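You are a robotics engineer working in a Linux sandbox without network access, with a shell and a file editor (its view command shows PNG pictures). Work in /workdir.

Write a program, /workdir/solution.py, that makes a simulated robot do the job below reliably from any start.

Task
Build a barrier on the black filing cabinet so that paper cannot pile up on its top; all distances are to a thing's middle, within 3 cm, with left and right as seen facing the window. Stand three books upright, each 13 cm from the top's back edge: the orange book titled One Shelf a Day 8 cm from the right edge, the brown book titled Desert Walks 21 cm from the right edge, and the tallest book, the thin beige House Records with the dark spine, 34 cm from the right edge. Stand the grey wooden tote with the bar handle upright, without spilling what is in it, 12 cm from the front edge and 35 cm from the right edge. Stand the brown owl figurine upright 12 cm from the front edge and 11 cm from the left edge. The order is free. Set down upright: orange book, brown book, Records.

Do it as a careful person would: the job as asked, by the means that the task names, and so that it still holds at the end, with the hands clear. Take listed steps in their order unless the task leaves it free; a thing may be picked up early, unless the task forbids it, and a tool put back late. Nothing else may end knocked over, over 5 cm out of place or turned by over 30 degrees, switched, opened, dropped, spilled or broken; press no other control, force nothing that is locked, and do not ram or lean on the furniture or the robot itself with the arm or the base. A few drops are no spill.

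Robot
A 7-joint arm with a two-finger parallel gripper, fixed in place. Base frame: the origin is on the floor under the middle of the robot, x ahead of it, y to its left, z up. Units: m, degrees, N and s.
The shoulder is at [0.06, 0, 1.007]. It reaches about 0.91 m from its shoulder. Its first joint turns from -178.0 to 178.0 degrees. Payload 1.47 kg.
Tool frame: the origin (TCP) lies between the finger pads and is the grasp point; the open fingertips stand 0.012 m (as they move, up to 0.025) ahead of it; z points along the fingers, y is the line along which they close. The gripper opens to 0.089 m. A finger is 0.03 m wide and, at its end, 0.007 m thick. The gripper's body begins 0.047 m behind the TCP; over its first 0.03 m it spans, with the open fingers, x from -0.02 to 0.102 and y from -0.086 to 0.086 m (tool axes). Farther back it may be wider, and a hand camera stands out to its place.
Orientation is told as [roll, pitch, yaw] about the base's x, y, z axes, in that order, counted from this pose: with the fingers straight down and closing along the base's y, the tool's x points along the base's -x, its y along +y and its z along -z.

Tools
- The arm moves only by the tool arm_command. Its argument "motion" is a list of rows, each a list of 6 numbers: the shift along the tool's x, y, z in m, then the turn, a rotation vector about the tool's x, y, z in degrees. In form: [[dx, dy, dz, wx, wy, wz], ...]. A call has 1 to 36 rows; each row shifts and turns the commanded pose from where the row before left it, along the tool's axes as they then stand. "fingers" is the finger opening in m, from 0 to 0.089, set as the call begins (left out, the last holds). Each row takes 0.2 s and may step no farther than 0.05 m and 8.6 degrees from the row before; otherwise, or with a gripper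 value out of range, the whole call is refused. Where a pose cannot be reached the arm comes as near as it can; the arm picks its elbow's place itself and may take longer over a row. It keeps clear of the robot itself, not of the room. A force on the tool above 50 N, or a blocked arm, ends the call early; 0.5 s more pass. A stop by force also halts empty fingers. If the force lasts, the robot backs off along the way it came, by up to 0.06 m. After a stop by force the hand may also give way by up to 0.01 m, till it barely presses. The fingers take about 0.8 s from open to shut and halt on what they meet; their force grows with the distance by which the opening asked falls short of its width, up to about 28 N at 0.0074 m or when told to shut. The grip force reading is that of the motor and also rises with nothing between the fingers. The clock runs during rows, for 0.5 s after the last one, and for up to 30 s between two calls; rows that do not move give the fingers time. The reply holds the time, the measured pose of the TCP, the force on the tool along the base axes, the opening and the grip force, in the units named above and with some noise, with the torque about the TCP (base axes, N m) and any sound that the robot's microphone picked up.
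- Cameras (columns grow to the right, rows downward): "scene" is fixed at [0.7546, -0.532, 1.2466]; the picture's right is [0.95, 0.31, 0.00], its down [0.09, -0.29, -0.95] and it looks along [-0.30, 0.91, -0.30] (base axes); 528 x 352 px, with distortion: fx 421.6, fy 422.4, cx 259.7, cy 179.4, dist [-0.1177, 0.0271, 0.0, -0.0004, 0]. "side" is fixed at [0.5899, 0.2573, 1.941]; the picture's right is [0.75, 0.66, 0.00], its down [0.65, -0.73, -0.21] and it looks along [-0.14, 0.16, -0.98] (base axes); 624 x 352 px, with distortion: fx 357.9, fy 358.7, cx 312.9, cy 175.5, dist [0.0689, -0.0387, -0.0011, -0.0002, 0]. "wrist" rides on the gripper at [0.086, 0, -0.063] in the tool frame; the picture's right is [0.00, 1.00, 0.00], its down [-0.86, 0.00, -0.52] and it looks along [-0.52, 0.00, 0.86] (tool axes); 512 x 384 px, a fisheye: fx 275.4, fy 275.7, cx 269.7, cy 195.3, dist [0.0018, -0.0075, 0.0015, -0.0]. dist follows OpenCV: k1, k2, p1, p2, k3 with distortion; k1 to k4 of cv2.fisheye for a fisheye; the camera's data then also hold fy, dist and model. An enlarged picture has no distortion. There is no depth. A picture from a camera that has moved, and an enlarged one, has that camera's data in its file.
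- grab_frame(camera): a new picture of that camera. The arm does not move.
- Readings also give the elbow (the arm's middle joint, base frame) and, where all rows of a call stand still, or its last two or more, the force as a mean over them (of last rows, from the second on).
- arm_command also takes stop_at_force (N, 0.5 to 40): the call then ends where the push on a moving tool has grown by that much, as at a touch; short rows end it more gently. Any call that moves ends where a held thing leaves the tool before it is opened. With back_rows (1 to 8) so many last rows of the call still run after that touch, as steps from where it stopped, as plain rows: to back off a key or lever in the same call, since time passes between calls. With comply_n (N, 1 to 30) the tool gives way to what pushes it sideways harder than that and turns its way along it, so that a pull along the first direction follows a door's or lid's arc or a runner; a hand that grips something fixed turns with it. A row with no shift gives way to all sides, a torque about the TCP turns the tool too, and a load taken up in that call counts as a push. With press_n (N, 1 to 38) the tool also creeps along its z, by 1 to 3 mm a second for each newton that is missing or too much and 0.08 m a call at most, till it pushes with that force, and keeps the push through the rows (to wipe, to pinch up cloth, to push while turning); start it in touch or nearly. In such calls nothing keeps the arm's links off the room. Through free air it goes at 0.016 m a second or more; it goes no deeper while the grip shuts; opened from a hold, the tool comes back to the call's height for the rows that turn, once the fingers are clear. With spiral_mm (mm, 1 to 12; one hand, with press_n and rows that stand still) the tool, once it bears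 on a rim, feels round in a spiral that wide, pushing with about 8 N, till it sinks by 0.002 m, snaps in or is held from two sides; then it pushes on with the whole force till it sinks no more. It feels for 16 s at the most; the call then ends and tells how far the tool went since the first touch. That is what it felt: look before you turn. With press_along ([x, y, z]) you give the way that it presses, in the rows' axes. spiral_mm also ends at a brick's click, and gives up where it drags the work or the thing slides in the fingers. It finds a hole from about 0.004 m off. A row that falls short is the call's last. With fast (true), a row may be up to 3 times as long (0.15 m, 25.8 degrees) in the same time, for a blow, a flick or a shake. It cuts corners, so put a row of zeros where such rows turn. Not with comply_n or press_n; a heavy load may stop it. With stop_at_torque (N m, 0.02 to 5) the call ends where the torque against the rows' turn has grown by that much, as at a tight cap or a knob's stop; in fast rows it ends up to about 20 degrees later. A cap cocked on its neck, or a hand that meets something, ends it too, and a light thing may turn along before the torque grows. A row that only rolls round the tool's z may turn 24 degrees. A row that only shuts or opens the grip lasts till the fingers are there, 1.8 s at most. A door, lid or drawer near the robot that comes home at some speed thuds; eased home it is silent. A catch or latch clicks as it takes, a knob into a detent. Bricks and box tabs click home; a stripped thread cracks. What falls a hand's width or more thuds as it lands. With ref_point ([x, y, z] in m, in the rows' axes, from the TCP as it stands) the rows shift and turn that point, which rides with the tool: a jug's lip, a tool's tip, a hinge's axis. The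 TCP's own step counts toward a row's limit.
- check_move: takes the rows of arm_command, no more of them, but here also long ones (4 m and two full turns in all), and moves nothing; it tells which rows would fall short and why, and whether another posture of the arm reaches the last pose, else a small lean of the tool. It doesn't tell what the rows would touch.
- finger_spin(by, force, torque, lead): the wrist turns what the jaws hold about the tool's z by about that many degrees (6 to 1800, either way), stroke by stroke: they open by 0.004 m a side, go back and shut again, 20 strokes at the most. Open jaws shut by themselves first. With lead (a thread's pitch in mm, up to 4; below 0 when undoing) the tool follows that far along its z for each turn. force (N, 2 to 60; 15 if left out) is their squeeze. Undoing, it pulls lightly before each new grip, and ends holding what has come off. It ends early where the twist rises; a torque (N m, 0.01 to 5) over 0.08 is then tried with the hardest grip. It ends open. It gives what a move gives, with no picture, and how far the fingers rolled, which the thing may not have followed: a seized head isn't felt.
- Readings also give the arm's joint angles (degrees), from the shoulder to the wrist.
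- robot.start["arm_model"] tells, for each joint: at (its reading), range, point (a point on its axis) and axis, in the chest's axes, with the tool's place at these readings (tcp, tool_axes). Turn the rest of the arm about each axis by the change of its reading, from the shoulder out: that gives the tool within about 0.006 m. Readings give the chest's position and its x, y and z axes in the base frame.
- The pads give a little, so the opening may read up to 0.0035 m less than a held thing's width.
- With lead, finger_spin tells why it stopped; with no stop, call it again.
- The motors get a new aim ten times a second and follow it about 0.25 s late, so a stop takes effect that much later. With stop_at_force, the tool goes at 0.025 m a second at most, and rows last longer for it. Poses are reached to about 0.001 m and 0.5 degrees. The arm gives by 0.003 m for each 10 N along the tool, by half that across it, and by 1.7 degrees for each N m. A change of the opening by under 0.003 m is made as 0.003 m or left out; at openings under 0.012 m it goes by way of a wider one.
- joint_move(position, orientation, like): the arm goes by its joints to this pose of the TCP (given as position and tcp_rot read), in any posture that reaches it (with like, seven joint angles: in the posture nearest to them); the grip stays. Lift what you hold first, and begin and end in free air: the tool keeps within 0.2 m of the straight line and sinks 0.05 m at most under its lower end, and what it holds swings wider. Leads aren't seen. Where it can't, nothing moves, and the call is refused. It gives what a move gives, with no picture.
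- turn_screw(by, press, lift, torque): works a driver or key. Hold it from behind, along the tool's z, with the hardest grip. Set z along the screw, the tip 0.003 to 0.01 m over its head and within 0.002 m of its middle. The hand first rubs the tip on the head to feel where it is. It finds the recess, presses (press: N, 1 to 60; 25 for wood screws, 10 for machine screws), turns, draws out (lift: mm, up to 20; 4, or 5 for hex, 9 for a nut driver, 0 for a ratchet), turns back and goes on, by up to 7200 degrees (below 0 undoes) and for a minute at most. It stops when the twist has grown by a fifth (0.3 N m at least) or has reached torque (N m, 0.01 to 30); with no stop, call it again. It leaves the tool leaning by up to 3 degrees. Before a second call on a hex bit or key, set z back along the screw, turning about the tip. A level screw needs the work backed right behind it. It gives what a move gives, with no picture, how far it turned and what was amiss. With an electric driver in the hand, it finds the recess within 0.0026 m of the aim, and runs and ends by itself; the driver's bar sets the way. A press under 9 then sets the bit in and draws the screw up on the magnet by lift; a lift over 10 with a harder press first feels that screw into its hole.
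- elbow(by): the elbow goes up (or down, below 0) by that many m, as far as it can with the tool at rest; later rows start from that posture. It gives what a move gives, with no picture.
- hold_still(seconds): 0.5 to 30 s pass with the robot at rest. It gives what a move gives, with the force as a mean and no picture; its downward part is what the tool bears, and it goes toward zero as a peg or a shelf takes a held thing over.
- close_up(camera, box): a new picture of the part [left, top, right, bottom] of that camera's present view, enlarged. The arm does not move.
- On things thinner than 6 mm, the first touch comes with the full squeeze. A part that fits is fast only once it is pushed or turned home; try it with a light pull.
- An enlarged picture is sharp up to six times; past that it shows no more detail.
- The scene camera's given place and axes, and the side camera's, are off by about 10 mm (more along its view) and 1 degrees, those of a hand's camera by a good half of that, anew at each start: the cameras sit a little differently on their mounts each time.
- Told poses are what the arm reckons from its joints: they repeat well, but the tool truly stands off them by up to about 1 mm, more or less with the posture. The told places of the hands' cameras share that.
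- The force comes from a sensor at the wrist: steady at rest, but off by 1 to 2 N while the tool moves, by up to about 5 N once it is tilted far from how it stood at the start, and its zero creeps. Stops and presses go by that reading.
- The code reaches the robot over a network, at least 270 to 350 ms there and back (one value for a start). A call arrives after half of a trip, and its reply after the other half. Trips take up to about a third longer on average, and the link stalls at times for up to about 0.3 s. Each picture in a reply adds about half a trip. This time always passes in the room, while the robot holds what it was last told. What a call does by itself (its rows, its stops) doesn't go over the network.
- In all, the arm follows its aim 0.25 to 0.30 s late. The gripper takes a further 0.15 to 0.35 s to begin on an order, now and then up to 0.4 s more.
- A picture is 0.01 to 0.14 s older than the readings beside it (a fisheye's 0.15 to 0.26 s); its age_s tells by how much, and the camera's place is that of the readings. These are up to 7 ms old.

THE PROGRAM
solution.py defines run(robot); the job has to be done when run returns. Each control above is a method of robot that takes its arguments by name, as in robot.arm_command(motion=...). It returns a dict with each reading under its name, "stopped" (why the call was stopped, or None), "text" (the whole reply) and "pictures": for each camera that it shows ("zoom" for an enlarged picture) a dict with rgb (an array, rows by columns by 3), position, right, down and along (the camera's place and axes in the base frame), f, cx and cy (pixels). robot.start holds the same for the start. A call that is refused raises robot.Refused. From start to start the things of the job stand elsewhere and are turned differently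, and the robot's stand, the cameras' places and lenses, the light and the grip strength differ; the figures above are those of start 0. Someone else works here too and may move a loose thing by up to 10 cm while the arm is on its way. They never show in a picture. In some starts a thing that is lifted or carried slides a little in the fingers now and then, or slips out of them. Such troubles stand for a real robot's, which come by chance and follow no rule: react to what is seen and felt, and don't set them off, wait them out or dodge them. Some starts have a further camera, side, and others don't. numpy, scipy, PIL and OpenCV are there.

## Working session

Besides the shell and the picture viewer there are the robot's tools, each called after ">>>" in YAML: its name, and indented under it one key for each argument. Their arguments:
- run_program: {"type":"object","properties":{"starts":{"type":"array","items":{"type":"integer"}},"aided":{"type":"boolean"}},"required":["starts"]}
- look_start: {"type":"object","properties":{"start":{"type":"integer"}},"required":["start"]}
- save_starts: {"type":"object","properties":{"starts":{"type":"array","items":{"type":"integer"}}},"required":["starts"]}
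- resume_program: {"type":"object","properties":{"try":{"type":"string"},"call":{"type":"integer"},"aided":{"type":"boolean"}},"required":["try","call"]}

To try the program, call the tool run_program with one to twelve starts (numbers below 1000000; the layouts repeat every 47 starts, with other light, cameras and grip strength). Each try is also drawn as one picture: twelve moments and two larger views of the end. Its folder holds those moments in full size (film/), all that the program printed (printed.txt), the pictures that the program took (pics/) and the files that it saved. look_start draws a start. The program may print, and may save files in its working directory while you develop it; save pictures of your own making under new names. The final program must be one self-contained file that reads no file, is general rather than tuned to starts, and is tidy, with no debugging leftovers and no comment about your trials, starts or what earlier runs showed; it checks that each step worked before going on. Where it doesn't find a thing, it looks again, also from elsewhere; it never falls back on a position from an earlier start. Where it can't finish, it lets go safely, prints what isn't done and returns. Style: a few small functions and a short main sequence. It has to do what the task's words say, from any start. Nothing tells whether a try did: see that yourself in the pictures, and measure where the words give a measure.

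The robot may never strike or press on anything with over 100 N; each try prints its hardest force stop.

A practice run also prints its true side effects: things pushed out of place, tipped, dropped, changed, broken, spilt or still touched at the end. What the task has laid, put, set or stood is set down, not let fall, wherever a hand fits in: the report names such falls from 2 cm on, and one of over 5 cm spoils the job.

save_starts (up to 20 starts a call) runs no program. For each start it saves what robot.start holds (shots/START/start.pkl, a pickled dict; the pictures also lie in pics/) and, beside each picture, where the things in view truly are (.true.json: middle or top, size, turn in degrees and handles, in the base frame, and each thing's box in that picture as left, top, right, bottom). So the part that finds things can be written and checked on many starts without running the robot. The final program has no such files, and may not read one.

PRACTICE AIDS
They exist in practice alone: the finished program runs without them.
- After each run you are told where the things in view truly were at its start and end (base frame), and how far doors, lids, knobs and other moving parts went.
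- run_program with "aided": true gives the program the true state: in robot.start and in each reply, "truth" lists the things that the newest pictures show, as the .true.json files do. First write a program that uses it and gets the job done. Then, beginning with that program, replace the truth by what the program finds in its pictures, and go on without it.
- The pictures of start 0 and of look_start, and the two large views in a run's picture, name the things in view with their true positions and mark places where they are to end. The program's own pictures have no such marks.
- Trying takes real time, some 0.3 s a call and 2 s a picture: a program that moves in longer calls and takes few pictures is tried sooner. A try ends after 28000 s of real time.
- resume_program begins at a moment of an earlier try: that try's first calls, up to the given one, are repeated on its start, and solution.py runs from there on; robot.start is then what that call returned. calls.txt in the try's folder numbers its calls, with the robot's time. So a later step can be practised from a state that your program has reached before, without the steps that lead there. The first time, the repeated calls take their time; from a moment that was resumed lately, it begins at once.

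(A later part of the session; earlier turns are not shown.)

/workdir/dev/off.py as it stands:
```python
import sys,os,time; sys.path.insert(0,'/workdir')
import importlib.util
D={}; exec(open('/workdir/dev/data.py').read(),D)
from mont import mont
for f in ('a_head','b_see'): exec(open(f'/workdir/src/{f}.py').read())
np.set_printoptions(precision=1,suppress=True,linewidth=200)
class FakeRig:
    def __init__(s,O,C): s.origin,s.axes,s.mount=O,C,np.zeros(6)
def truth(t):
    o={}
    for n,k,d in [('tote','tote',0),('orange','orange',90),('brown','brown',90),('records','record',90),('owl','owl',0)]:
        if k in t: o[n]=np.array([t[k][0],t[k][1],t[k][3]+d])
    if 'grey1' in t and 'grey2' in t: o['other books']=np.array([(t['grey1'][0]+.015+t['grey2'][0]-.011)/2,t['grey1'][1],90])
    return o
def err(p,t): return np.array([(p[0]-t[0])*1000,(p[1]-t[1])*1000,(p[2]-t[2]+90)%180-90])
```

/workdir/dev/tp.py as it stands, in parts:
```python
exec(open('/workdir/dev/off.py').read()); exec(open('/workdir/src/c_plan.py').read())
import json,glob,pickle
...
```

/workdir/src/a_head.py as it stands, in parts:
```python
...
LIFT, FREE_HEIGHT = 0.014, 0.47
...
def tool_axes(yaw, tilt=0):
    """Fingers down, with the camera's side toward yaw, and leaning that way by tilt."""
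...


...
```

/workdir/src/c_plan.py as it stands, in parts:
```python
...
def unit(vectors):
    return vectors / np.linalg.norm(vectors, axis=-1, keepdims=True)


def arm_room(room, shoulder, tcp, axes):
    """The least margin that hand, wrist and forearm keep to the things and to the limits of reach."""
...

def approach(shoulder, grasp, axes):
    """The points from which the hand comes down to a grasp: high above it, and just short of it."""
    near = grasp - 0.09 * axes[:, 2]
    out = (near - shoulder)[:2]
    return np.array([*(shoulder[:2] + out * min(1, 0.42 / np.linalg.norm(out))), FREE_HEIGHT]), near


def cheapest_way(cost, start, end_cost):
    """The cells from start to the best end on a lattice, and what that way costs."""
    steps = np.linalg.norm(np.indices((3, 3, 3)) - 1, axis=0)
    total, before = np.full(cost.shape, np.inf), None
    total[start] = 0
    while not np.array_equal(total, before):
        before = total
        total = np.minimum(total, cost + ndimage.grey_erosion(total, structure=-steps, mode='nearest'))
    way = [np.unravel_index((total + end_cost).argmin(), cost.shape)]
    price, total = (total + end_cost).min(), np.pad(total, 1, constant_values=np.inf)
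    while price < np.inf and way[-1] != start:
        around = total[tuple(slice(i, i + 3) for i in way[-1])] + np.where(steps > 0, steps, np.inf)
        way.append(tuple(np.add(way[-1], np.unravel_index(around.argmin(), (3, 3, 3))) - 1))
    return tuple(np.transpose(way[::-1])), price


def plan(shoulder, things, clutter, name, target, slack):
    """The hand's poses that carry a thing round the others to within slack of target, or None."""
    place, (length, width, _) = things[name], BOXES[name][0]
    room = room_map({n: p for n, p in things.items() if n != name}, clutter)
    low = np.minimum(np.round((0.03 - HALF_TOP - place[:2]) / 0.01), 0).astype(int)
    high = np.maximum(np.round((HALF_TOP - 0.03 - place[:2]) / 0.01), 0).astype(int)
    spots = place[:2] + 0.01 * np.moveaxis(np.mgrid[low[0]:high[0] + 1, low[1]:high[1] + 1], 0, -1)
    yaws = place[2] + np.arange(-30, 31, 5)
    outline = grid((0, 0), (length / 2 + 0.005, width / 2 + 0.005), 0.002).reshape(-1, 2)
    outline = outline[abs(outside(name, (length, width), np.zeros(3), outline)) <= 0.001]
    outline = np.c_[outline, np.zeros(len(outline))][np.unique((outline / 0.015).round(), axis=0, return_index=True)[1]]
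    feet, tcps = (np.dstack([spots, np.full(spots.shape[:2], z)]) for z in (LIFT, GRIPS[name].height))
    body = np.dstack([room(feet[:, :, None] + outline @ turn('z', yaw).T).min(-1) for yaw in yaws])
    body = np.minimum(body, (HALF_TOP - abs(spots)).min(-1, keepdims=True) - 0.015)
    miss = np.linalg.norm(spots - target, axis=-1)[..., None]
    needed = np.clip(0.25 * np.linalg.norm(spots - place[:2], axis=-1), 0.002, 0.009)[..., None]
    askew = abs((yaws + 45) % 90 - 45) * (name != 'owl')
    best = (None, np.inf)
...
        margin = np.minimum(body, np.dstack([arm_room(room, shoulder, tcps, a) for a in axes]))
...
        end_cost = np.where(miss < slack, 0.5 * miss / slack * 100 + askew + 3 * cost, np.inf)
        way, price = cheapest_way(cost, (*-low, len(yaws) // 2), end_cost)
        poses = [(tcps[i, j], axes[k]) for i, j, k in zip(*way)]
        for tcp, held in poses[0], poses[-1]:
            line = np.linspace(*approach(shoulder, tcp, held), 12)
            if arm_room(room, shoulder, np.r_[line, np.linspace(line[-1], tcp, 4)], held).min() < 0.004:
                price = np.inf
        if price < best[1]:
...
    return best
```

```bash
cd /workdir; python3 - <<'E'
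s=open('src/c_plan.py').read()
a=s.index('def approach'); b=s.index('def cheapest_way')
s=s[:a]+'''def approach(shoulder, grasp, axes):
    """The poses from which the hand comes down to a grasp: high above it, and just short of it."""
    near = grasp - 0.09 * axes[:, 2]
    out = (near - shoulder) * [1, 1, 0]
    leaning = Rotation.from_rotvec(np.radians(15) * np.cross(unit(out), [0, 0, 1])).as_matrix() @ axes
    high = shoulder + out * min(1, 0.42 / np.linalg.norm(out))
    return (np.r_[high[:2], FREE_HEIGHT], leaning), (near, leaning)


def can_reach(room, shoulder, grasp, axes):
    (high, leaning), (near, _) = approach(shoulder, grasp, axes)
    return min(arm_room(room, shoulder, np.linspace(high, near, 12), leaning).min(),
               arm_room(room, shoulder, grasp[None], axes).min()) > 0.003


'''+s[b:]
s=s.replace("yaws = place[2] + np.arange(-30, 31, 5)","yaws = place[2] + (np.arange(-30, 31, 5) if name != 'owl' else np.zeros(1))")
s=s.replace(" * (name != 'owl')","")
s=s.replace('''        axes = [tool_axes(y + yaw, tilt) for y in yaws]
''','''        axes = [tool_axes(y + yaw, tilt) for y in yaws]
        start = (*-low, len(yaws) // 2)
        if not can_reach(room, shoulder, tcps[start[:2]], axes[start[2]]):
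            continue
''').replace("cheapest_way(cost, (*-low, len(yaws) // 2), end_cost)","cheapest_way(cost, start, end_cost)")
a=s.index('        for tcp, held in poses[0]'); b=s.index('        if price < best[1]')
s=s[:a]+s[b:].replace("if price < best[1]:","if price < best[1] and can_reach(room, shoulder, *poses[-1]):")
open('src/c_plan.py','w').write(s)
E
time (python3 dev/tp.py 0 1 2 3 4 6 7 8 9 10 > v/p1.txt & python3 dev/tp.py 11 12 13 14 15 16 18 19 20 21 > v/p2.txt; wait); cat v/p1.txt v/p2.txt
```

```text
0 [ -0. -55.] [ 20. -14.] owl:none tot(0,28)c164m12>20,2,2 owl(45,20)c85m47>-28,-14,0 tot(0,28)c32m61>22,-17,2 ora(0,20)c114m17>31,12,90 bro(0,10)c66m18>19,12,90 rec(0,36)c183m15>6,12,90 tot(0,0)c32m56>4,-14,2
1 [  5. -50.] [ 28. -20.] owl:none tot(0,0)c70m30>20,2,2 owl(135,0)c92m45>-29,-14,0 tot(0,15)c32m61>22,-17,2 ora(0,10)c85m27>32,13,90 bro(0,10)c56m26>19,12,90 rec(0,36)c184m15>6,12,90 tot(0,0)c32m56>4,-14,2
2 [ -0. -55.] [ 20. -22.] owl:none tot(0,28)c72m30>20,2,2 owl(135,20)c83m38>-28,-13,0 tot(0,28)c32m61>22,-17,2 ora(0,20)c114m17>31,12,90 bro(0,10)c66m18>19,12,90 rec(0,36)c183m15>6,12,90 tot(0,0)c32m56>4,-14,2
3 [  5. -50.] [ 35. -10.] owl:none tot(0,0)c83m25>20,2,7 owl(45,20)c145m18>-28,-13,0 tot(0,0)c33m61>22,-17,2 ora(0,10)c85m27>32,13,90 bro(0,10)c56m26>19,12,90 rec(0,36)c184m15>6,12,90 tot(0,0)c32m56>5,-14,2
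4 [  5. -55.] [ 29. -12.] owl:none tot(0,15)c91m20>20,2,2 owl(135,20)c108m27>-29,-14,0 tot(0,28)c33m61>22,-17,2 ora(0,20)c97m26>32,13,90 bro(0,10)c58m26>19,12,90 rec(0,36)c184m15>6,12,90 tot(0,0)c32m56>5,-14,2
6 [ -0. -55.] [ 25. -11.] owl:none tote:none owl(0,-20)c23m38>34,-20,0 tot(0,28)c68m33>20,2,2 owl(135,20)c98m50>-28,-13,0 tot(0,28)c32m61>22,-17,2 ora(0,20)c114m17>31,12,90 bro(0,10)c66m18>19,12,90 rec(0,36)c183m15>6,12,90 tot(0,0)c32m56>4,-14,2
7 [ -0. -55.] [ 11. -18.] owl:none tot(0,28)c167m14>20,2,2 owl(135,20)c63m51>-29,-14,0 tot(0,28)c32m61>22,-17,2 ora(0,20)c114m17>31,12,90 bro(0,10)c66m18>19,12,90 rec(0,36)c183m15>6,12,90 tot(0,0)c32m56>4,-14,2
8 [  5. -50.] [ 18. -13.] owl:none tote:none owl(0,-20)c28m37>34,-20,0 tot(0,0)c68m33>20,2,2 owl(135,0)c97m43>-28,-13,0 tot(0,15)c32m61>22,-17,2 ora(0,10)c85m27>32,13,90 bro(0,10)c56m26>19,12,90 rec(0,36)c184m15>6,12,90 tot(0,0)c32m56>4,-14,2
9 [ 10. -55.] [ 12. -14.] owl:none tote:none owl(0,-20)c33m34>33,-21,0 tot(0,28)c68m33>20,2,2 owl(135,20)c89m44>-29,-14,0 tot(0,28)c32m61>22,-17,2 ora(0,20)c95m29>32,13,90 bro(0,10)c57m26>19,12,90 rec(0,36)c184m15>6,12,90 tot(0,0)c32m56>4,-14,2
10 [ 10. -55.] [ 22. -18.] owl:none tot(0,28)c77m30>20,2,2 owl(135,20)c87m47>-29,-13,0 tot(0,28)c32m61>22,-17,2 ora(0,20)c95m29>32,13,90 bro(0,10)c57m26>19,12,90 rec(0,36)c184m15>6,12,90 tot(0,0)c32m56>4,-14,2
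11 [ 10. -60.] [ 19. -13.] owl:none tote:none owl(0,-20)c29m32>34,-21,0 tot(0,15)c87m21>20,0,7 owl(45,20)c100m42>-28,-14,0 tot(0,28)c31m55>22,-17,2 ora(0,20)c125m13>31,12,85 bro(0,20)c68m23>19,12,90 rec(0,36)c184m15>6,12,90 tot(0,0)c32m56>5,-14,2
12 [ -0. -60.] [ 35. -17.] owl:none tot(0,28)c78m27>20,1,7 owl(45,20)c88m42>-28,-13,0 tot(0,28)c33m43>22,-17,2 ora(0,28)c176m14>31,12,70 bro(0,20)c78m16>19,12,90 rec(0,36)c183m15>6,12,90 tot(0,0)c32m56>5,-14,2
13 [ -0. -55.] [36. -4.] owl:none tote:none owl(0,-20)c29m35>33,-21,0 tot(0,28)c68m33>20,2,2 owl(135,20)c82m53>-29,-14,0 tot(0,28)c32m61>22,-17,2 ora(0,20)c114m17>31,12,90 bro(0,10)c66m18>19,12,90 rec(0,36)c183m15>6,12,90 tot(0,0)c32m56>4,-14,2
14 [  5. -60.] [ 14. -17.] owl:none tot(0,28)c155m15>20,1,7 owl(45,20)c78m47>-28,-14,0 tot(0,28)c33m46>22,-17,2 ora(0,28)c162m16>32,13,70 bro(0,20)c68m23>19,12,90 rec(0,36)c184m15>6,12,90 tot(0,0)c32m56>5,-14,2
15 [  5. -55.] [ 14. -14.] owl:none tote:none owl(0,-20)c31m35>34,-20,0 tot(0,28)c68m33>20,2,2 owl(135,20)c87m48>-28,-13,0 tot(0,28)c32m61>22,-17,2 ora(0,20)c97m26>32,13,90 bro(0,10)c58m26>19,12,90 rec(0,36)c184m15>6,12,90 tot(0,0)c32m56>4,-14,2
16 [  5. -50.] [ 31. -22.] owl:none tot(0,0)c68m33>20,2,2 owl(135,0)c105m39>-29,-13,0 tot(0,15)c32m61>22,-17,2 ora(0,10)c85m27>32,13,90 bro(0,10)c56m26>19,12,90 rec(0,36)c184m15>6,12,90 tot(0,0)c32m56>4,-14,2
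18 [  5. -50.] [ 21. -17.] owl:none tot(0,0)c84m26>20,2,2 owl(135,0)c93m43>-29,-13,0 tot(0,15)c32m61>22,-17,2 ora(0,10)c85m27>32,13,90 bro(0,10)c56m26>19,12,90 rec(0,36)c184m15>6,12,90 tot(0,0)c32m56>4,-14,2
19 [  5. -55.] [ 14. -19.] owl:none tot(0,28)c99m24>20,2,2 owl(135,20)c67m48>-29,-14,0 tot(0,28)c32m61>22,-17,2 ora(0,20)c97m25>32,13,90 bro(0,10)c58m26>19,12,90 rec(0,36)c184m15>6,12,90 tot(0,0)c32m56>4,-14,2
20 [ -0. -60.] [ 30. -17.] owl:none tot(0,28)c80m27>20,1,7 owl(45,20)c89m45>-29,-14,0 tot(0,28)c33m43>22,-17,2 ora(0,28)c176m14>31,12,70 bro(0,20)c78m16>19,12,90 rec(0,36)c183m15>6,12,90 tot(0,0)c32m56>5,-14,2
21 [ -0. -55.] [ 21. -22.] owl:none tot(0,28)c71m30>20,2,2 owl(135,20)c89m39>-29,-13,0 tot(0,28)c32m61>22,-17,2 ora(0,20)c114m17>31,12,90 bro(0,10)c65m19>19,12,90 rec(0,36)c183m15>6,12,90 tot(0,0)c32m56>4,-14,2
real	2m52.216s
user	5m4.325s
sys	0m13.123s
```

```bash
cd /workdir && cat build.sh && wc -l src/*.py dev/*.py && cat src/a_head.py src/b_see.py
```

```text
#!/bin/bash
cd /workdir; cat src/*.py > solution.py
for f in "$@"; do cat dev/$f.py >> solution.py; done
python3 -c "import ast;ast.parse(open('solution.py').read())"; wc -l solution.py
  100 src/a_head.py
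   88 src/b_see.py
   95 src/c_plan.py
  109 src/d_act.py
   41 src/e_main.py
   18 dev/aid.py
   53 dev/base.py
   23 dev/col.py
   27 dev/col2.py
   37 dev/data.py
   27 dev/e1.py
   41 dev/e2.py
  110 dev/e3.py
  118 dev/e4.py
   45 dev/hook.py
   20 dev/kin.py
   15 dev/off.py
   16 dev/off2.py
   14 dev/orth.py
   20 dev/ov1.py
    6 dev/sv.py
   12 dev/t1.py
   12 dev/t2.py
   12 dev/t3.py
   46 dev/tp.py
 1105 total
"""Build the barrier on the filing cabinet.

Places are (u, v, yaw) in the frame of the cabinet's top: u to the right, v toward the window,
z up from the top. Things are found with the hand's camera and carried just clear of the top,
round each other, so that whatever slips in the fingers lands upright.
"""
from collections import namedtuple

import cv2
import numpy as np
from scipy import ndimage, optimize, sparse
from scipy.spatial.transform import Rotation

TOP_HEIGHT = 0.78
HALF_TOP = np.array([0.395, 0.255])

# Colours as (log brightness, log red/green, log green/blue), each with its tolerance.
COLOURS = {
    'black': ((3.90, 0.04, -0.02), (0.50, 0.12, 0.10)),
    'pages': ((5.40, 0.03, 0.05), (0.30, 0.15, 0.15)),
    'orange': ((4.30, 1.15, 0.60), (0.70, 0.35, 0.45)),
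    'brown': ((4.35, 0.50, 0.55), (0.70, 0.17, 0.28)),
    'spine': ((4.42, 0.00, -0.08), (0.25, 0.10, 0.09)),
    'beige': ((4.60, 0.16, 0.25), (0.45, 0.10, 0.12)),
    'wood': ((5.02, 0.04, 0.08), (0.25, 0.10, 0.10)),
    'owl': ((4.10, 0.30, 0.50), (0.60, 0.12, 0.15)),
}
# What shows of a thing from above: a patch (length, width) at a height, its colour, the colour
# beside it, and the breadth of the rim that is compared with it.
Look = namedtuple('Look', 'size height colour beside rim')
LOOKS = {
    'top': Look(2 * HALF_TOP, 0.0, 'black', None, 0.03),
    'tote': Look((0.35, 0.024), 0.335, 'wood', None, 0.012),
    'orange': Look((0.160, 0.028), 0.245, 'pages', 'orange', 0.006),
    'brown': Look((0.160, 0.022), 0.241, 'pages', 'brown', 0.006),
    'records': Look((0.255, 0.021), 0.305, 'spine', 'beige', 0.008),
    'other books': Look((0.160, 0.050), 0.243, 'pages', None, 0.008),
    'owl': Look((0.056, 0.056), 0.05, 'owl', 'black', 0.012),
}
# The room that a thing takes, as boxes (length, width, height).
BOXES = {
    'tote': [(0.35, 0.155, 0.18), (0.35, 0.115, 0.27), (0.35, 0.07, 0.35)],
    'orange': [(0.165, 0.034, 0.248)],
    'brown': [(0.165, 0.028, 0.244)],
    'records': [(0.255, 0.021, 0.305)],
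    'other books': [(0.165, 0.054, 0.246)],
    'owl': [(0.06, 0.06, 0.102)],
}
# How a thing is held: the height of the grasp, the fingers' opening round it, the width that they
# then read, its weight, and the ways (yaw, tilt) that the hand may stand to it.
Grip = namedtuple('Grip', 'height opening width weight ways')
ON_BOOK = [(0, tilt) for tilt in (10, 20, 28, 36)]
GRIPS = {
    'tote': Grip(0.335, 0.089, 0.022, 13.3, [(yaw, tilt) for yaw in (0, 180) for tilt in (0, 15, 28)]),
    'orange': Grip(0.230, 0.06, 0.034, 7.5, ON_BOOK),
    'brown': Grip(0.226, 0.06, 0.028, 6.2, ON_BOOK),
    'records': Grip(0.286, 0.06, 0.021, 8.3, ON_BOOK),
    'owl': Grip(0.058, 0.089, 0.060, 3.0, [(yaw, tilt) for yaw in (0, 45, 90, 135, 180) for tilt in (-20, 0, 20)]),
}
# The hand as balls (x, y, z, radius) in the tool's frame.
HAND = [(0, y, -0.062, 0.015) for y in (-0.07, -0.035, 0, 0.035, 0.07)] + [
    (0.045, 0, -0.065, 0.018), (0.085, 0, -0.068, 0.02), (-0.03, 0, -0.11, 0.035),
    (0, 0, -0.1, 0.045), (0, 0, -0.15, 0.045), (0, 0, -0.2, 0.045), (0, 0, -0.247, 0.05)]
LIFT, FREE_HEIGHT = 0.014, 0.47


def turn(axis, degrees):
    return Rotation.from_euler(axis, degrees, degrees=True).as_matrix()


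def tool_axes(yaw, tilt=0):
    """Fingers down, with the camera's side toward yaw, and leaning that way by tilt."""
    return turn('z', yaw) @ np.diag([1.0, -1, -1]) @ turn('y', tilt)


def placed(place, points):
    """Points given in a thing's own frame, in the top's frame."""
    return np.asarray(points) @ turn('z', place[2]).T + [place[0], place[1], 0]


def grid(centre, half, cell):
    u, v = (c + cell * np.arange(-round(h / cell), round(h / cell) + 1) for c, h in zip(centre, half))
    return np.dstack(np.meshgrid(u, v))


def outside(name, size, place, points):
    """How far points lie outside a thing's outline; below 0 inside."""
    local = (points - place[:2]) @ turn('z', place[2])[:2, :2]
    if name == 'owl':
        return np.linalg.norm(local, axis=-1) - size[0] / 2
    return np.maximum(abs(local[..., 0]) - size[0] / 2, abs(local[..., 1]) - size[1] / 2)


PLAN = grid((0, 0), HALF_TOP + 0.1, 0.005)
WIDE = 0.089
RIGHT, BACK = HALF_TOP
GOALS = {'orange': (RIGHT - 0.08, BACK - 0.13), 'brown': (RIGHT - 0.21, BACK - 0.13),
         'records': (RIGHT - 0.34, BACK - 0.13), 'tote': (RIGHT - 0.35, 0.12 - BACK),
         'owl': (0.11 - RIGHT, 0.12 - BACK)}
SURVEY = [((-0.26, -0.12, 0.52), 130), ((-0.09, -0.12, 0.55), 60), ((0.06, -0.12, 0.55), 120), ((0.22, -0.13, 0.52), 50)]


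# ---------------------------------------------------------------- seeing

class View:
    """A picture of the hand's camera, taken with the fingers wide open."""

    def __init__(self, rig, picture):
        self.rig, self.picture = rig, picture
        r, g, b = np.log(picture['rgb'].astype(np.float32) + 8).transpose(2, 0, 1)
        row, column = np.indices(r.shape)
        down, aside = row - picture['cy'], abs(column - picture['cx'])
        hand = (down > 33) & (aside > 85) & (aside < 135 + 0.75 * down) | (down > 165)
        clear = ~hand & (np.hypot(down, aside) < 280)
        self.tone = np.dstack([(r + g + b) / 3, r - g, g - b, clear]).astype(np.float32)

    def camera(self, mount=None):
        """Place and axes of the camera in the top's frame, corrected for how it sits on its mount."""
        mount = self.rig.mount if mount is None else mount
        axes = self.rig.axes.T @ np.array([self.picture[k] for k in ('right', 'down', 'along')]).T
        position = (self.picture['position'] - self.rig.origin) @ self.rig.axes
        return position + axes @ mount[:3], axes @ Rotation.from_rotvec(mount[3:]).as_matrix()

    def pixels(self, points, mount=None):
        position, axes = self.camera(mount)
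        ray, lens = (points - position) @ axes, self.picture
        across = np.hypot(ray[..., :1], ray[..., 1:2]) + 1e-9
        angle = np.arctan2(across, ray[..., 2:])
        bent = angle * np.polyval([*lens['dist'][::-1], 1], angle ** 2)
        return ray[..., :2] / across * bent * [lens['f'], lens['fy']] + [lens['cx'], lens['cy']]

    def on_plane(self, points, height, things):
        """The colours at a grid of points at a height, and where neither hand nor things hide them."""
        pixels = self.pixels(np.dstack([points, np.full(points.shape[:2], height)])).astype(np.float32)
        tone = cv2.remap(self.tone, pixels, None, cv2.INTER_LINEAR)
        clear, eye = (tone[..., 3] > 0.99).astype(np.uint8), self.camera()[0]
        for name, place in things.items():
            for length, width, top in BOXES[name]:
                if top > height + 0.02:
                    foot = placed(place, [(a * length / 2, b * width / 2, 0) for a in (-1, 1) for b in (-1, 1)])
                    shadow = eye + (foot - eye) * (eye[2] - height) / max(eye[2] - top, 0.01)
                    corners = (np.r_[foot, shadow][:, :2] - points[0, 0]) / (points[1, 1] - points[0, 0])
                    cv2.fillConvexPoly(clear, cv2.convexHull(corners.round().astype(np.int32)), 0)
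        return tone[..., :3], clear


def likeness(tone, colour):
    if colour is None:
        return 0
    mean, tolerance = np.float32(COLOURS[colour])
    return np.exp(-0.5 * (((tone - mean) / tolerance) ** 2).sum(-1))


def match(name, views, things, centre, reach, yaws, cell):
    """The best place for a thing's patch within reach of centre, and its contrast with its rim."""
    look = LOOKS[name]
    patch = grid((0, 0), [np.hypot(*look.size) / 2 + look.rim] * 2, cell)
    points = grid(centre, np.add(reach, patch[-1, -1]), cell)
    votes, count = 0, 0.2
    for view in views:
        tone, clear = view.on_plane(points, look.height, things)
        votes = votes + clear * (likeness(tone, look.colour) - 0.5 * likeness(tone, look.beside) - 0.4)
        count = count + clear
    votes = (votes / count).astype(np.float32)
    rim = len(patch) // 2
    middles = points[rim:-rim, rim:-rim]
    taken = sum(outside(n, BOXES[n][0], p, middles) < 0.005 for n, p in things.items())
    best = (None, -np.inf)
    for yaw in yaws:
        distance = outside(name, look.size, (0, 0, yaw), patch)
        inner, outer = (np.clip((edge - distance) / cell + 0.5, 0, 1) for edge in (0, look.rim))
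        kernel = inner / inner.sum() - (outer - inner) / (outer - inner).sum()
        score = cv2.matchTemplate(votes, kernel.astype(np.float32), cv2.TM_CCORR) - taken
        at = np.unravel_index(score.argmax(), score.shape)
        if score[at] > best[1]:
            best = (np.array([*middles[at], yaw]), score[at])
    return best


def refine(name, views, things, place, reach=0.008):
    yaws = place[2] + np.arange(-3, 3.1, 0.5) if name != 'owl' else [0]
    return match(name, views, things, place[:2], (reach, reach), yaws, 0.002 if name == 'top' else 0.001)


def find(name, views, things):
    yaws = np.arange(-45, 135, 3) if name != 'owl' else [0]
    place, _ = match(name, views, things, (0, 0), HALF_TOP, yaws, 0.003)
    return refine(name, views, things, place)
```

```bash
cd /workdir && cat src/c_plan.py src/d_act.py src/e_main.py
```

```text
# ---------------------------------------------------------------- planning

def room_map(things, clutter):
    """A function that tells how far points are from the things, the clutter and the wall."""
    cell, corner = 0.005, np.array([*PLAN[0, 0], 0])
    height = np.where(PLAN[..., 1] > BACK + 0.03, 1, 0.04 * clutter)
    for name, place in things.items():
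        for box in BOXES[name]:
            height = np.maximum(height, box[2] * (outside(name, box, place, PLAN) < 0))
    free = height.T[..., None] <= np.arange(0, 0.45, cell)
    distance = (ndimage.distance_transform_edt(free) - 0.5) * cell
    return lambda points: ndimage.map_coordinates(
        distance, np.moveaxis((points - corner) / cell, -1, 0), order=1, mode='nearest')


def unit(vectors):
    return vectors / np.linalg.norm(vectors, axis=-1, keepdims=True)


def arm_room(room, shoulder, tcp, axes):
    """The least margin that hand, wrist and forearm keep to the things and to the limits of reach."""
    finger = axes[:, 2]
    side = unit(np.cross(finger, (tcp - 0.247 * finger - shoulder) * [1, 1, 0]))
    wrist = tcp - 0.247 * finger + 0.076 * np.cross(finger, side)
    reach = np.linalg.norm(wrist - shoulder, axis=-1)
    back = unit(shoulder + [0, 0, 0.2] - wrist)
    balls = [(tcp + axes @ centre, radius) for *centre, radius in HAND]
    balls += [(wrist + a * back + b * side, 0.05) for a in (0, 0.07, 0.14) for b in (0, 0.06)]
    return np.min([0.642 - reach, reach - 0.2] + [room(centre) - radius for centre, radius in balls], axis=0)


def approach(shoulder, grasp, axes):
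    """The poses from which the hand comes down to a grasp: high above it, and just short of it."""
    near = grasp - 0.09 * axes[:, 2]
    out = (near - shoulder) * [1, 1, 0]
    leaning = Rotation.from_rotvec(np.radians(15) * np.cross(unit(out), [0, 0, 1])).as_matrix() @ axes
    high = shoulder + out * min(1, 0.42 / np.linalg.norm(out))
    return (np.r_[high[:2], FREE_HEIGHT], leaning), (near, leaning)


def can_reach(room, shoulder, grasp, axes):
    (high, leaning), (near, _) = approach(shoulder, grasp, axes)
    return min(arm_room(room, shoulder, np.linspace(high, near, 12), leaning).min(),
               arm_room(room, shoulder, grasp[None], axes).min()) > 0.003


def cheapest_way(cost, start, end_cost):
    """The cells from start to the best end on a lattice, and what that way costs."""
    steps = np.linalg.norm(np.indices((3, 3, 3)) - 1, axis=0)
    total, before = np.full(cost.shape, np.inf), None
    total[start] = 0
    while not np.array_equal(total, before):
        before = total
        total = np.minimum(total, cost + ndimage.grey_erosion(total, structure=-steps, mode='nearest'))
    way = [np.unravel_index((total + end_cost).argmin(), cost.shape)]
    price, total = (total + end_cost).min(), np.pad(total, 1, constant_values=np.inf)
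    while price < np.inf and way[-1] != start:
        around = total[tuple(slice(i, i + 3) for i in way[-1])] + np.where(steps > 0, steps, np.inf)
        way.append(tuple(np.add(way[-1], np.unravel_index(around.argmin(), (3, 3, 3))) - 1))
    return tuple(np.transpose(way[::-1])), price


def plan(shoulder, things, clutter, name, target, slack):
    """The hand's poses that carry a thing round the others to within slack of target, or None."""
    place, (length, width, _) = things[name], BOXES[name][0]
    room = room_map({n: p for n, p in things.items() if n != name}, clutter)
    low = np.minimum(np.round((0.03 - HALF_TOP - place[:2]) / 0.01), 0).astype(int)
    high = np.maximum(np.round((HALF_TOP - 0.03 - place[:2]) / 0.01), 0).astype(int)
    spots = place[:2] + 0.01 * np.moveaxis(np.mgrid[low[0]:high[0] + 1, low[1]:high[1] + 1], 0, -1)
    yaws = place[2] + (np.arange(-30, 31, 5) if name != 'owl' else np.zeros(1))
    outline = grid((0, 0), (length / 2 + 0.005, width / 2 + 0.005), 0.002).reshape(-1, 2)
    outline = outline[abs(outside(name, (length, width), np.zeros(3), outline)) <= 0.001]
    outline = np.c_[outline, np.zeros(len(outline))][np.unique((outline / 0.015).round(), axis=0, return_index=True)[1]]
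    feet, tcps = (np.dstack([spots, np.full(spots.shape[:2], z)]) for z in (LIFT, GRIPS[name].height))
    body = np.dstack([room(feet[:, :, None] + outline @ turn('z', yaw).T).min(-1) for yaw in yaws])
    body = np.minimum(body, (HALF_TOP - abs(spots)).min(-1, keepdims=True) - 0.015)
    miss = np.linalg.norm(spots - target, axis=-1)[..., None]
    needed = np.clip(0.25 * np.linalg.norm(spots - place[:2], axis=-1), 0.002, 0.009)[..., None]
    askew = abs((yaws + 45) % 90 - 45)
    best = (None, np.inf)
    for yaw, tilt in GRIPS[name].ways:
        axes = [tool_axes(y + yaw, tilt) for y in yaws]
        start = (*-low, len(yaws) // 2)
        if not can_reach(room, shoulder, tcps[start[:2]], axes[start[2]]):
            continue
        margin = np.minimum(body, np.dstack([arm_room(room, shoulder, tcps, a) for a in axes]))
        cost = np.where(margin > needed, (0.03 / np.maximum(margin, needed)) ** 2, np.inf)
        end_cost = np.where(miss < slack, 0.5 * miss / slack * 100 + askew + 3 * cost, np.inf)
        way, price = cheapest_way(cost, start, end_cost)
        poses = [(tcps[i, j], axes[k]) for i, j, k in zip(*way)]
        if price < best[1] and can_reach(room, shoulder, *poses[-1]):
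            best = (poses, price, (yaw, tilt), margin[way][2:].min(initial=1), yaws[way[2][-1]])
    return best


# ---------------------------------------------------------------- moving

class Rig:
    """The robot, read and moved in the top's frame, and what it last saw on the top."""

    def __init__(self, robot):
        self.robot, self.reading = robot, robot.start
        self.origin, self.axes, self.mount = np.array([0, 0, TOP_HEIGHT]), np.eye(3), np.zeros(6)
        self.things, self.clutter = {}, None

    def shoulder(self):
        start = self.robot.start
        return (np.add(start['chest position'], start['arm_model']['point'][1]) - self.origin) @ self.axes

    def pose(self):
        axes = turn('xyz', self.reading['tcp_rot']) @ tool_axes(180)
        return (self.reading['position'] - self.origin) @ self.axes, self.axes.T @ axes

    def load(self):
        return -self.reading['force'][2]

    def look(self):
        return View(self, self.robot.grab_frame(camera='wrist')['pictures']['wrist'])

    def fingers(self, opening):
        self.reading = self.robot.arm_command(motion=[[0] * 6], fingers=opening)

    def move(self, poses, step=0.03, **options):
        """Go straight from pose to pose; False if something stopped the hand."""
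        (position, axes), rows = self.pose(), []
        for goal, goal_axes in poses:
            swing = Rotation.from_matrix(axes.T @ goal_axes).as_rotvec()
            n = int(max(np.linalg.norm(goal - position) / step, np.degrees(np.linalg.norm(swing)) / 6)) + 1
            for i in range(n):
                shift = (goal - position) @ axes @ Rotation.from_rotvec(swing * i / n).as_matrix()
                rows.append((np.r_[shift, np.degrees(swing)] / n).tolist())
            position, axes = goal, goal_axes
        for first in range(0, len(rows), 36):
            self.reading = self.robot.arm_command(motion=rows[first:first + 36], **options)
            if self.reading['stopped']:
                return False
        return True

    def rise(self, by, step=0.004, **options):
        position, axes = self.pose()
        return self.move([(position + [0, 0, by], axes)], step, **options)

    def fly(self, position, axes):
        """Go through the free air above the things, ending with the elbow up."""
        target, turned = self.origin + self.axes @ position, self.axes @ axes
        out = self.axes @ (position - self.shoulder())
        heading = np.degrees(np.arctan2(out[1], out[0]))
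        twist = (heading - np.degrees(np.arctan2(-turned[0, 1], turned[1, 1])) + 360) % 360 - 180
        try:
            self.reading = self.robot.joint_move(
                position=target.tolist(), like=[heading, -20, 0, 90, 0, 90, twist],
                orientation=Rotation.from_matrix(turned @ tool_axes(180).T).as_euler('xyz', degrees=True).tolist())
        except self.robot.Refused:
            self.move([(position, axes)])


def reach_round(rig, name, grasp, axes):
    """Bring the open fingers round a thing; a book too near its neighbour is first tipped aside."""
    grip, (_, thickness, height) = GRIPS[name], BOXES[name][-1]
    aside = np.zeros(3)
    if grip.ways is ON_BOOK:
        for sign in (-1, 1):
            face = (grasp + sign * thickness / 2 * axes[:, 1])[:2]
            gap = min(outside(n, BOXES[n][0], p, face) for n, p in rig.things.items() if n != name)
            aside -= sign * max(0, (grip.opening - thickness) / 2 + 0.015 - gap) * axes[:, 1]
    rig.fingers(grip.opening)
    if aside.any():
        rig.move([(np.r_[grasp[:2], height + 0.032], axes)], 0.01)
        rig.move([(np.r_[grasp[:2], height + 0.008], axes)], 0.002, stop_at_force=2)
        rig.rise(0.0015)
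        rig.move([(np.r_[(grasp + aside)[:2], rig.pose()[0][2]], axes)], 0.003)
    return rig.move([(grasp + aside, axes)], 0.005, stop_at_force=8)


def carry(rig, name, poses):
    """Grip, carry along the poses for as long as the thing hangs free, and set it down."""
    grip, tare = GRIPS[name], rig.load()
    rig.fingers(0)
    if abs(rig.reading['opening'] - grip.width) > 0.006:
        return
    try:
        rig.rise(LIFT)
        here = rig.pose()[0]
        ahead = [(tcp + [0, 0, LIFT], axes) for tcp, axes in poses]
        ahead = ahead[np.argmin([np.linalg.norm(tcp - here) for tcp, _ in ahead[:-1]]) + 1:]
        while ahead and rig.load() - tare > 0.7 * grip.weight:
            if not rig.move(ahead[:4], stop_at_force=min(4, 0.75 * grip.weight)):
                break
            ahead = ahead[4:]
        if rig.load() - tare < 0.7 * grip.weight or ahead:
            rig.rise(LIFT)
    finally:
        while rig.load() - tare > 0.3 * grip.weight and rig.pose()[0][2] > grip.height - 0.005:
            rig.rise(-0.003)


def withdraw(rig, opening):
    rig.fingers(opening)
    position, axes = rig.pose()
    high, near = approach(rig.shoulder(), position, axes)
    rig.move([(near, axes)], 0.015)
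    rig.move([(high, axes)], fingers=WIDE)


def bring(rig, name, target, slack):
    for _ in range(8):
        if np.linalg.norm(rig.things[name][:2] - target) < slack + 0.005:
            return True
        poses = plan(rig.shoulder(), rig.things, rig.clutter, name, target, slack)
        say('PLAN', name, poses[1:])
        poses = poses[0]
        if poses is None:
            return False
        grasp, axes = poses[0]
        high, near = approach(rig.shoulder(), grasp, axes)
        rig.fly(high, axes)
        rig.move([(near, axes)])
        if still_there(rig, name):
            if reach_round(rig, name, grasp, axes):
                carry(rig, name, poses)
            withdraw(rig, GRIPS[name].opening)
        else:
            rig.move([(high, axes)])
        survey(rig)
    return False


def build(rig):
    if not bring(rig, 'owl', GOALS['owl'], 0.012):
        if not bring(rig, 'tote', (0.19, 0.03), 0.05):
            bring(rig, 'owl', (0.32, -0.19), 0.03)
            bring(rig, 'tote', (0.19, 0.03), 0.05)
        bring(rig, 'owl', GOALS['owl'], 0.012)
    bring(rig, 'tote', (0.19, -0.15), 0.04)
    for name in ('orange', 'brown', 'records', 'tote'):
        bring(rig, name, GOALS[name], 0.012)


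def run(robot):
    rig = Rig(robot)
    find_top(rig)
    survey(rig)
    build(rig)
```

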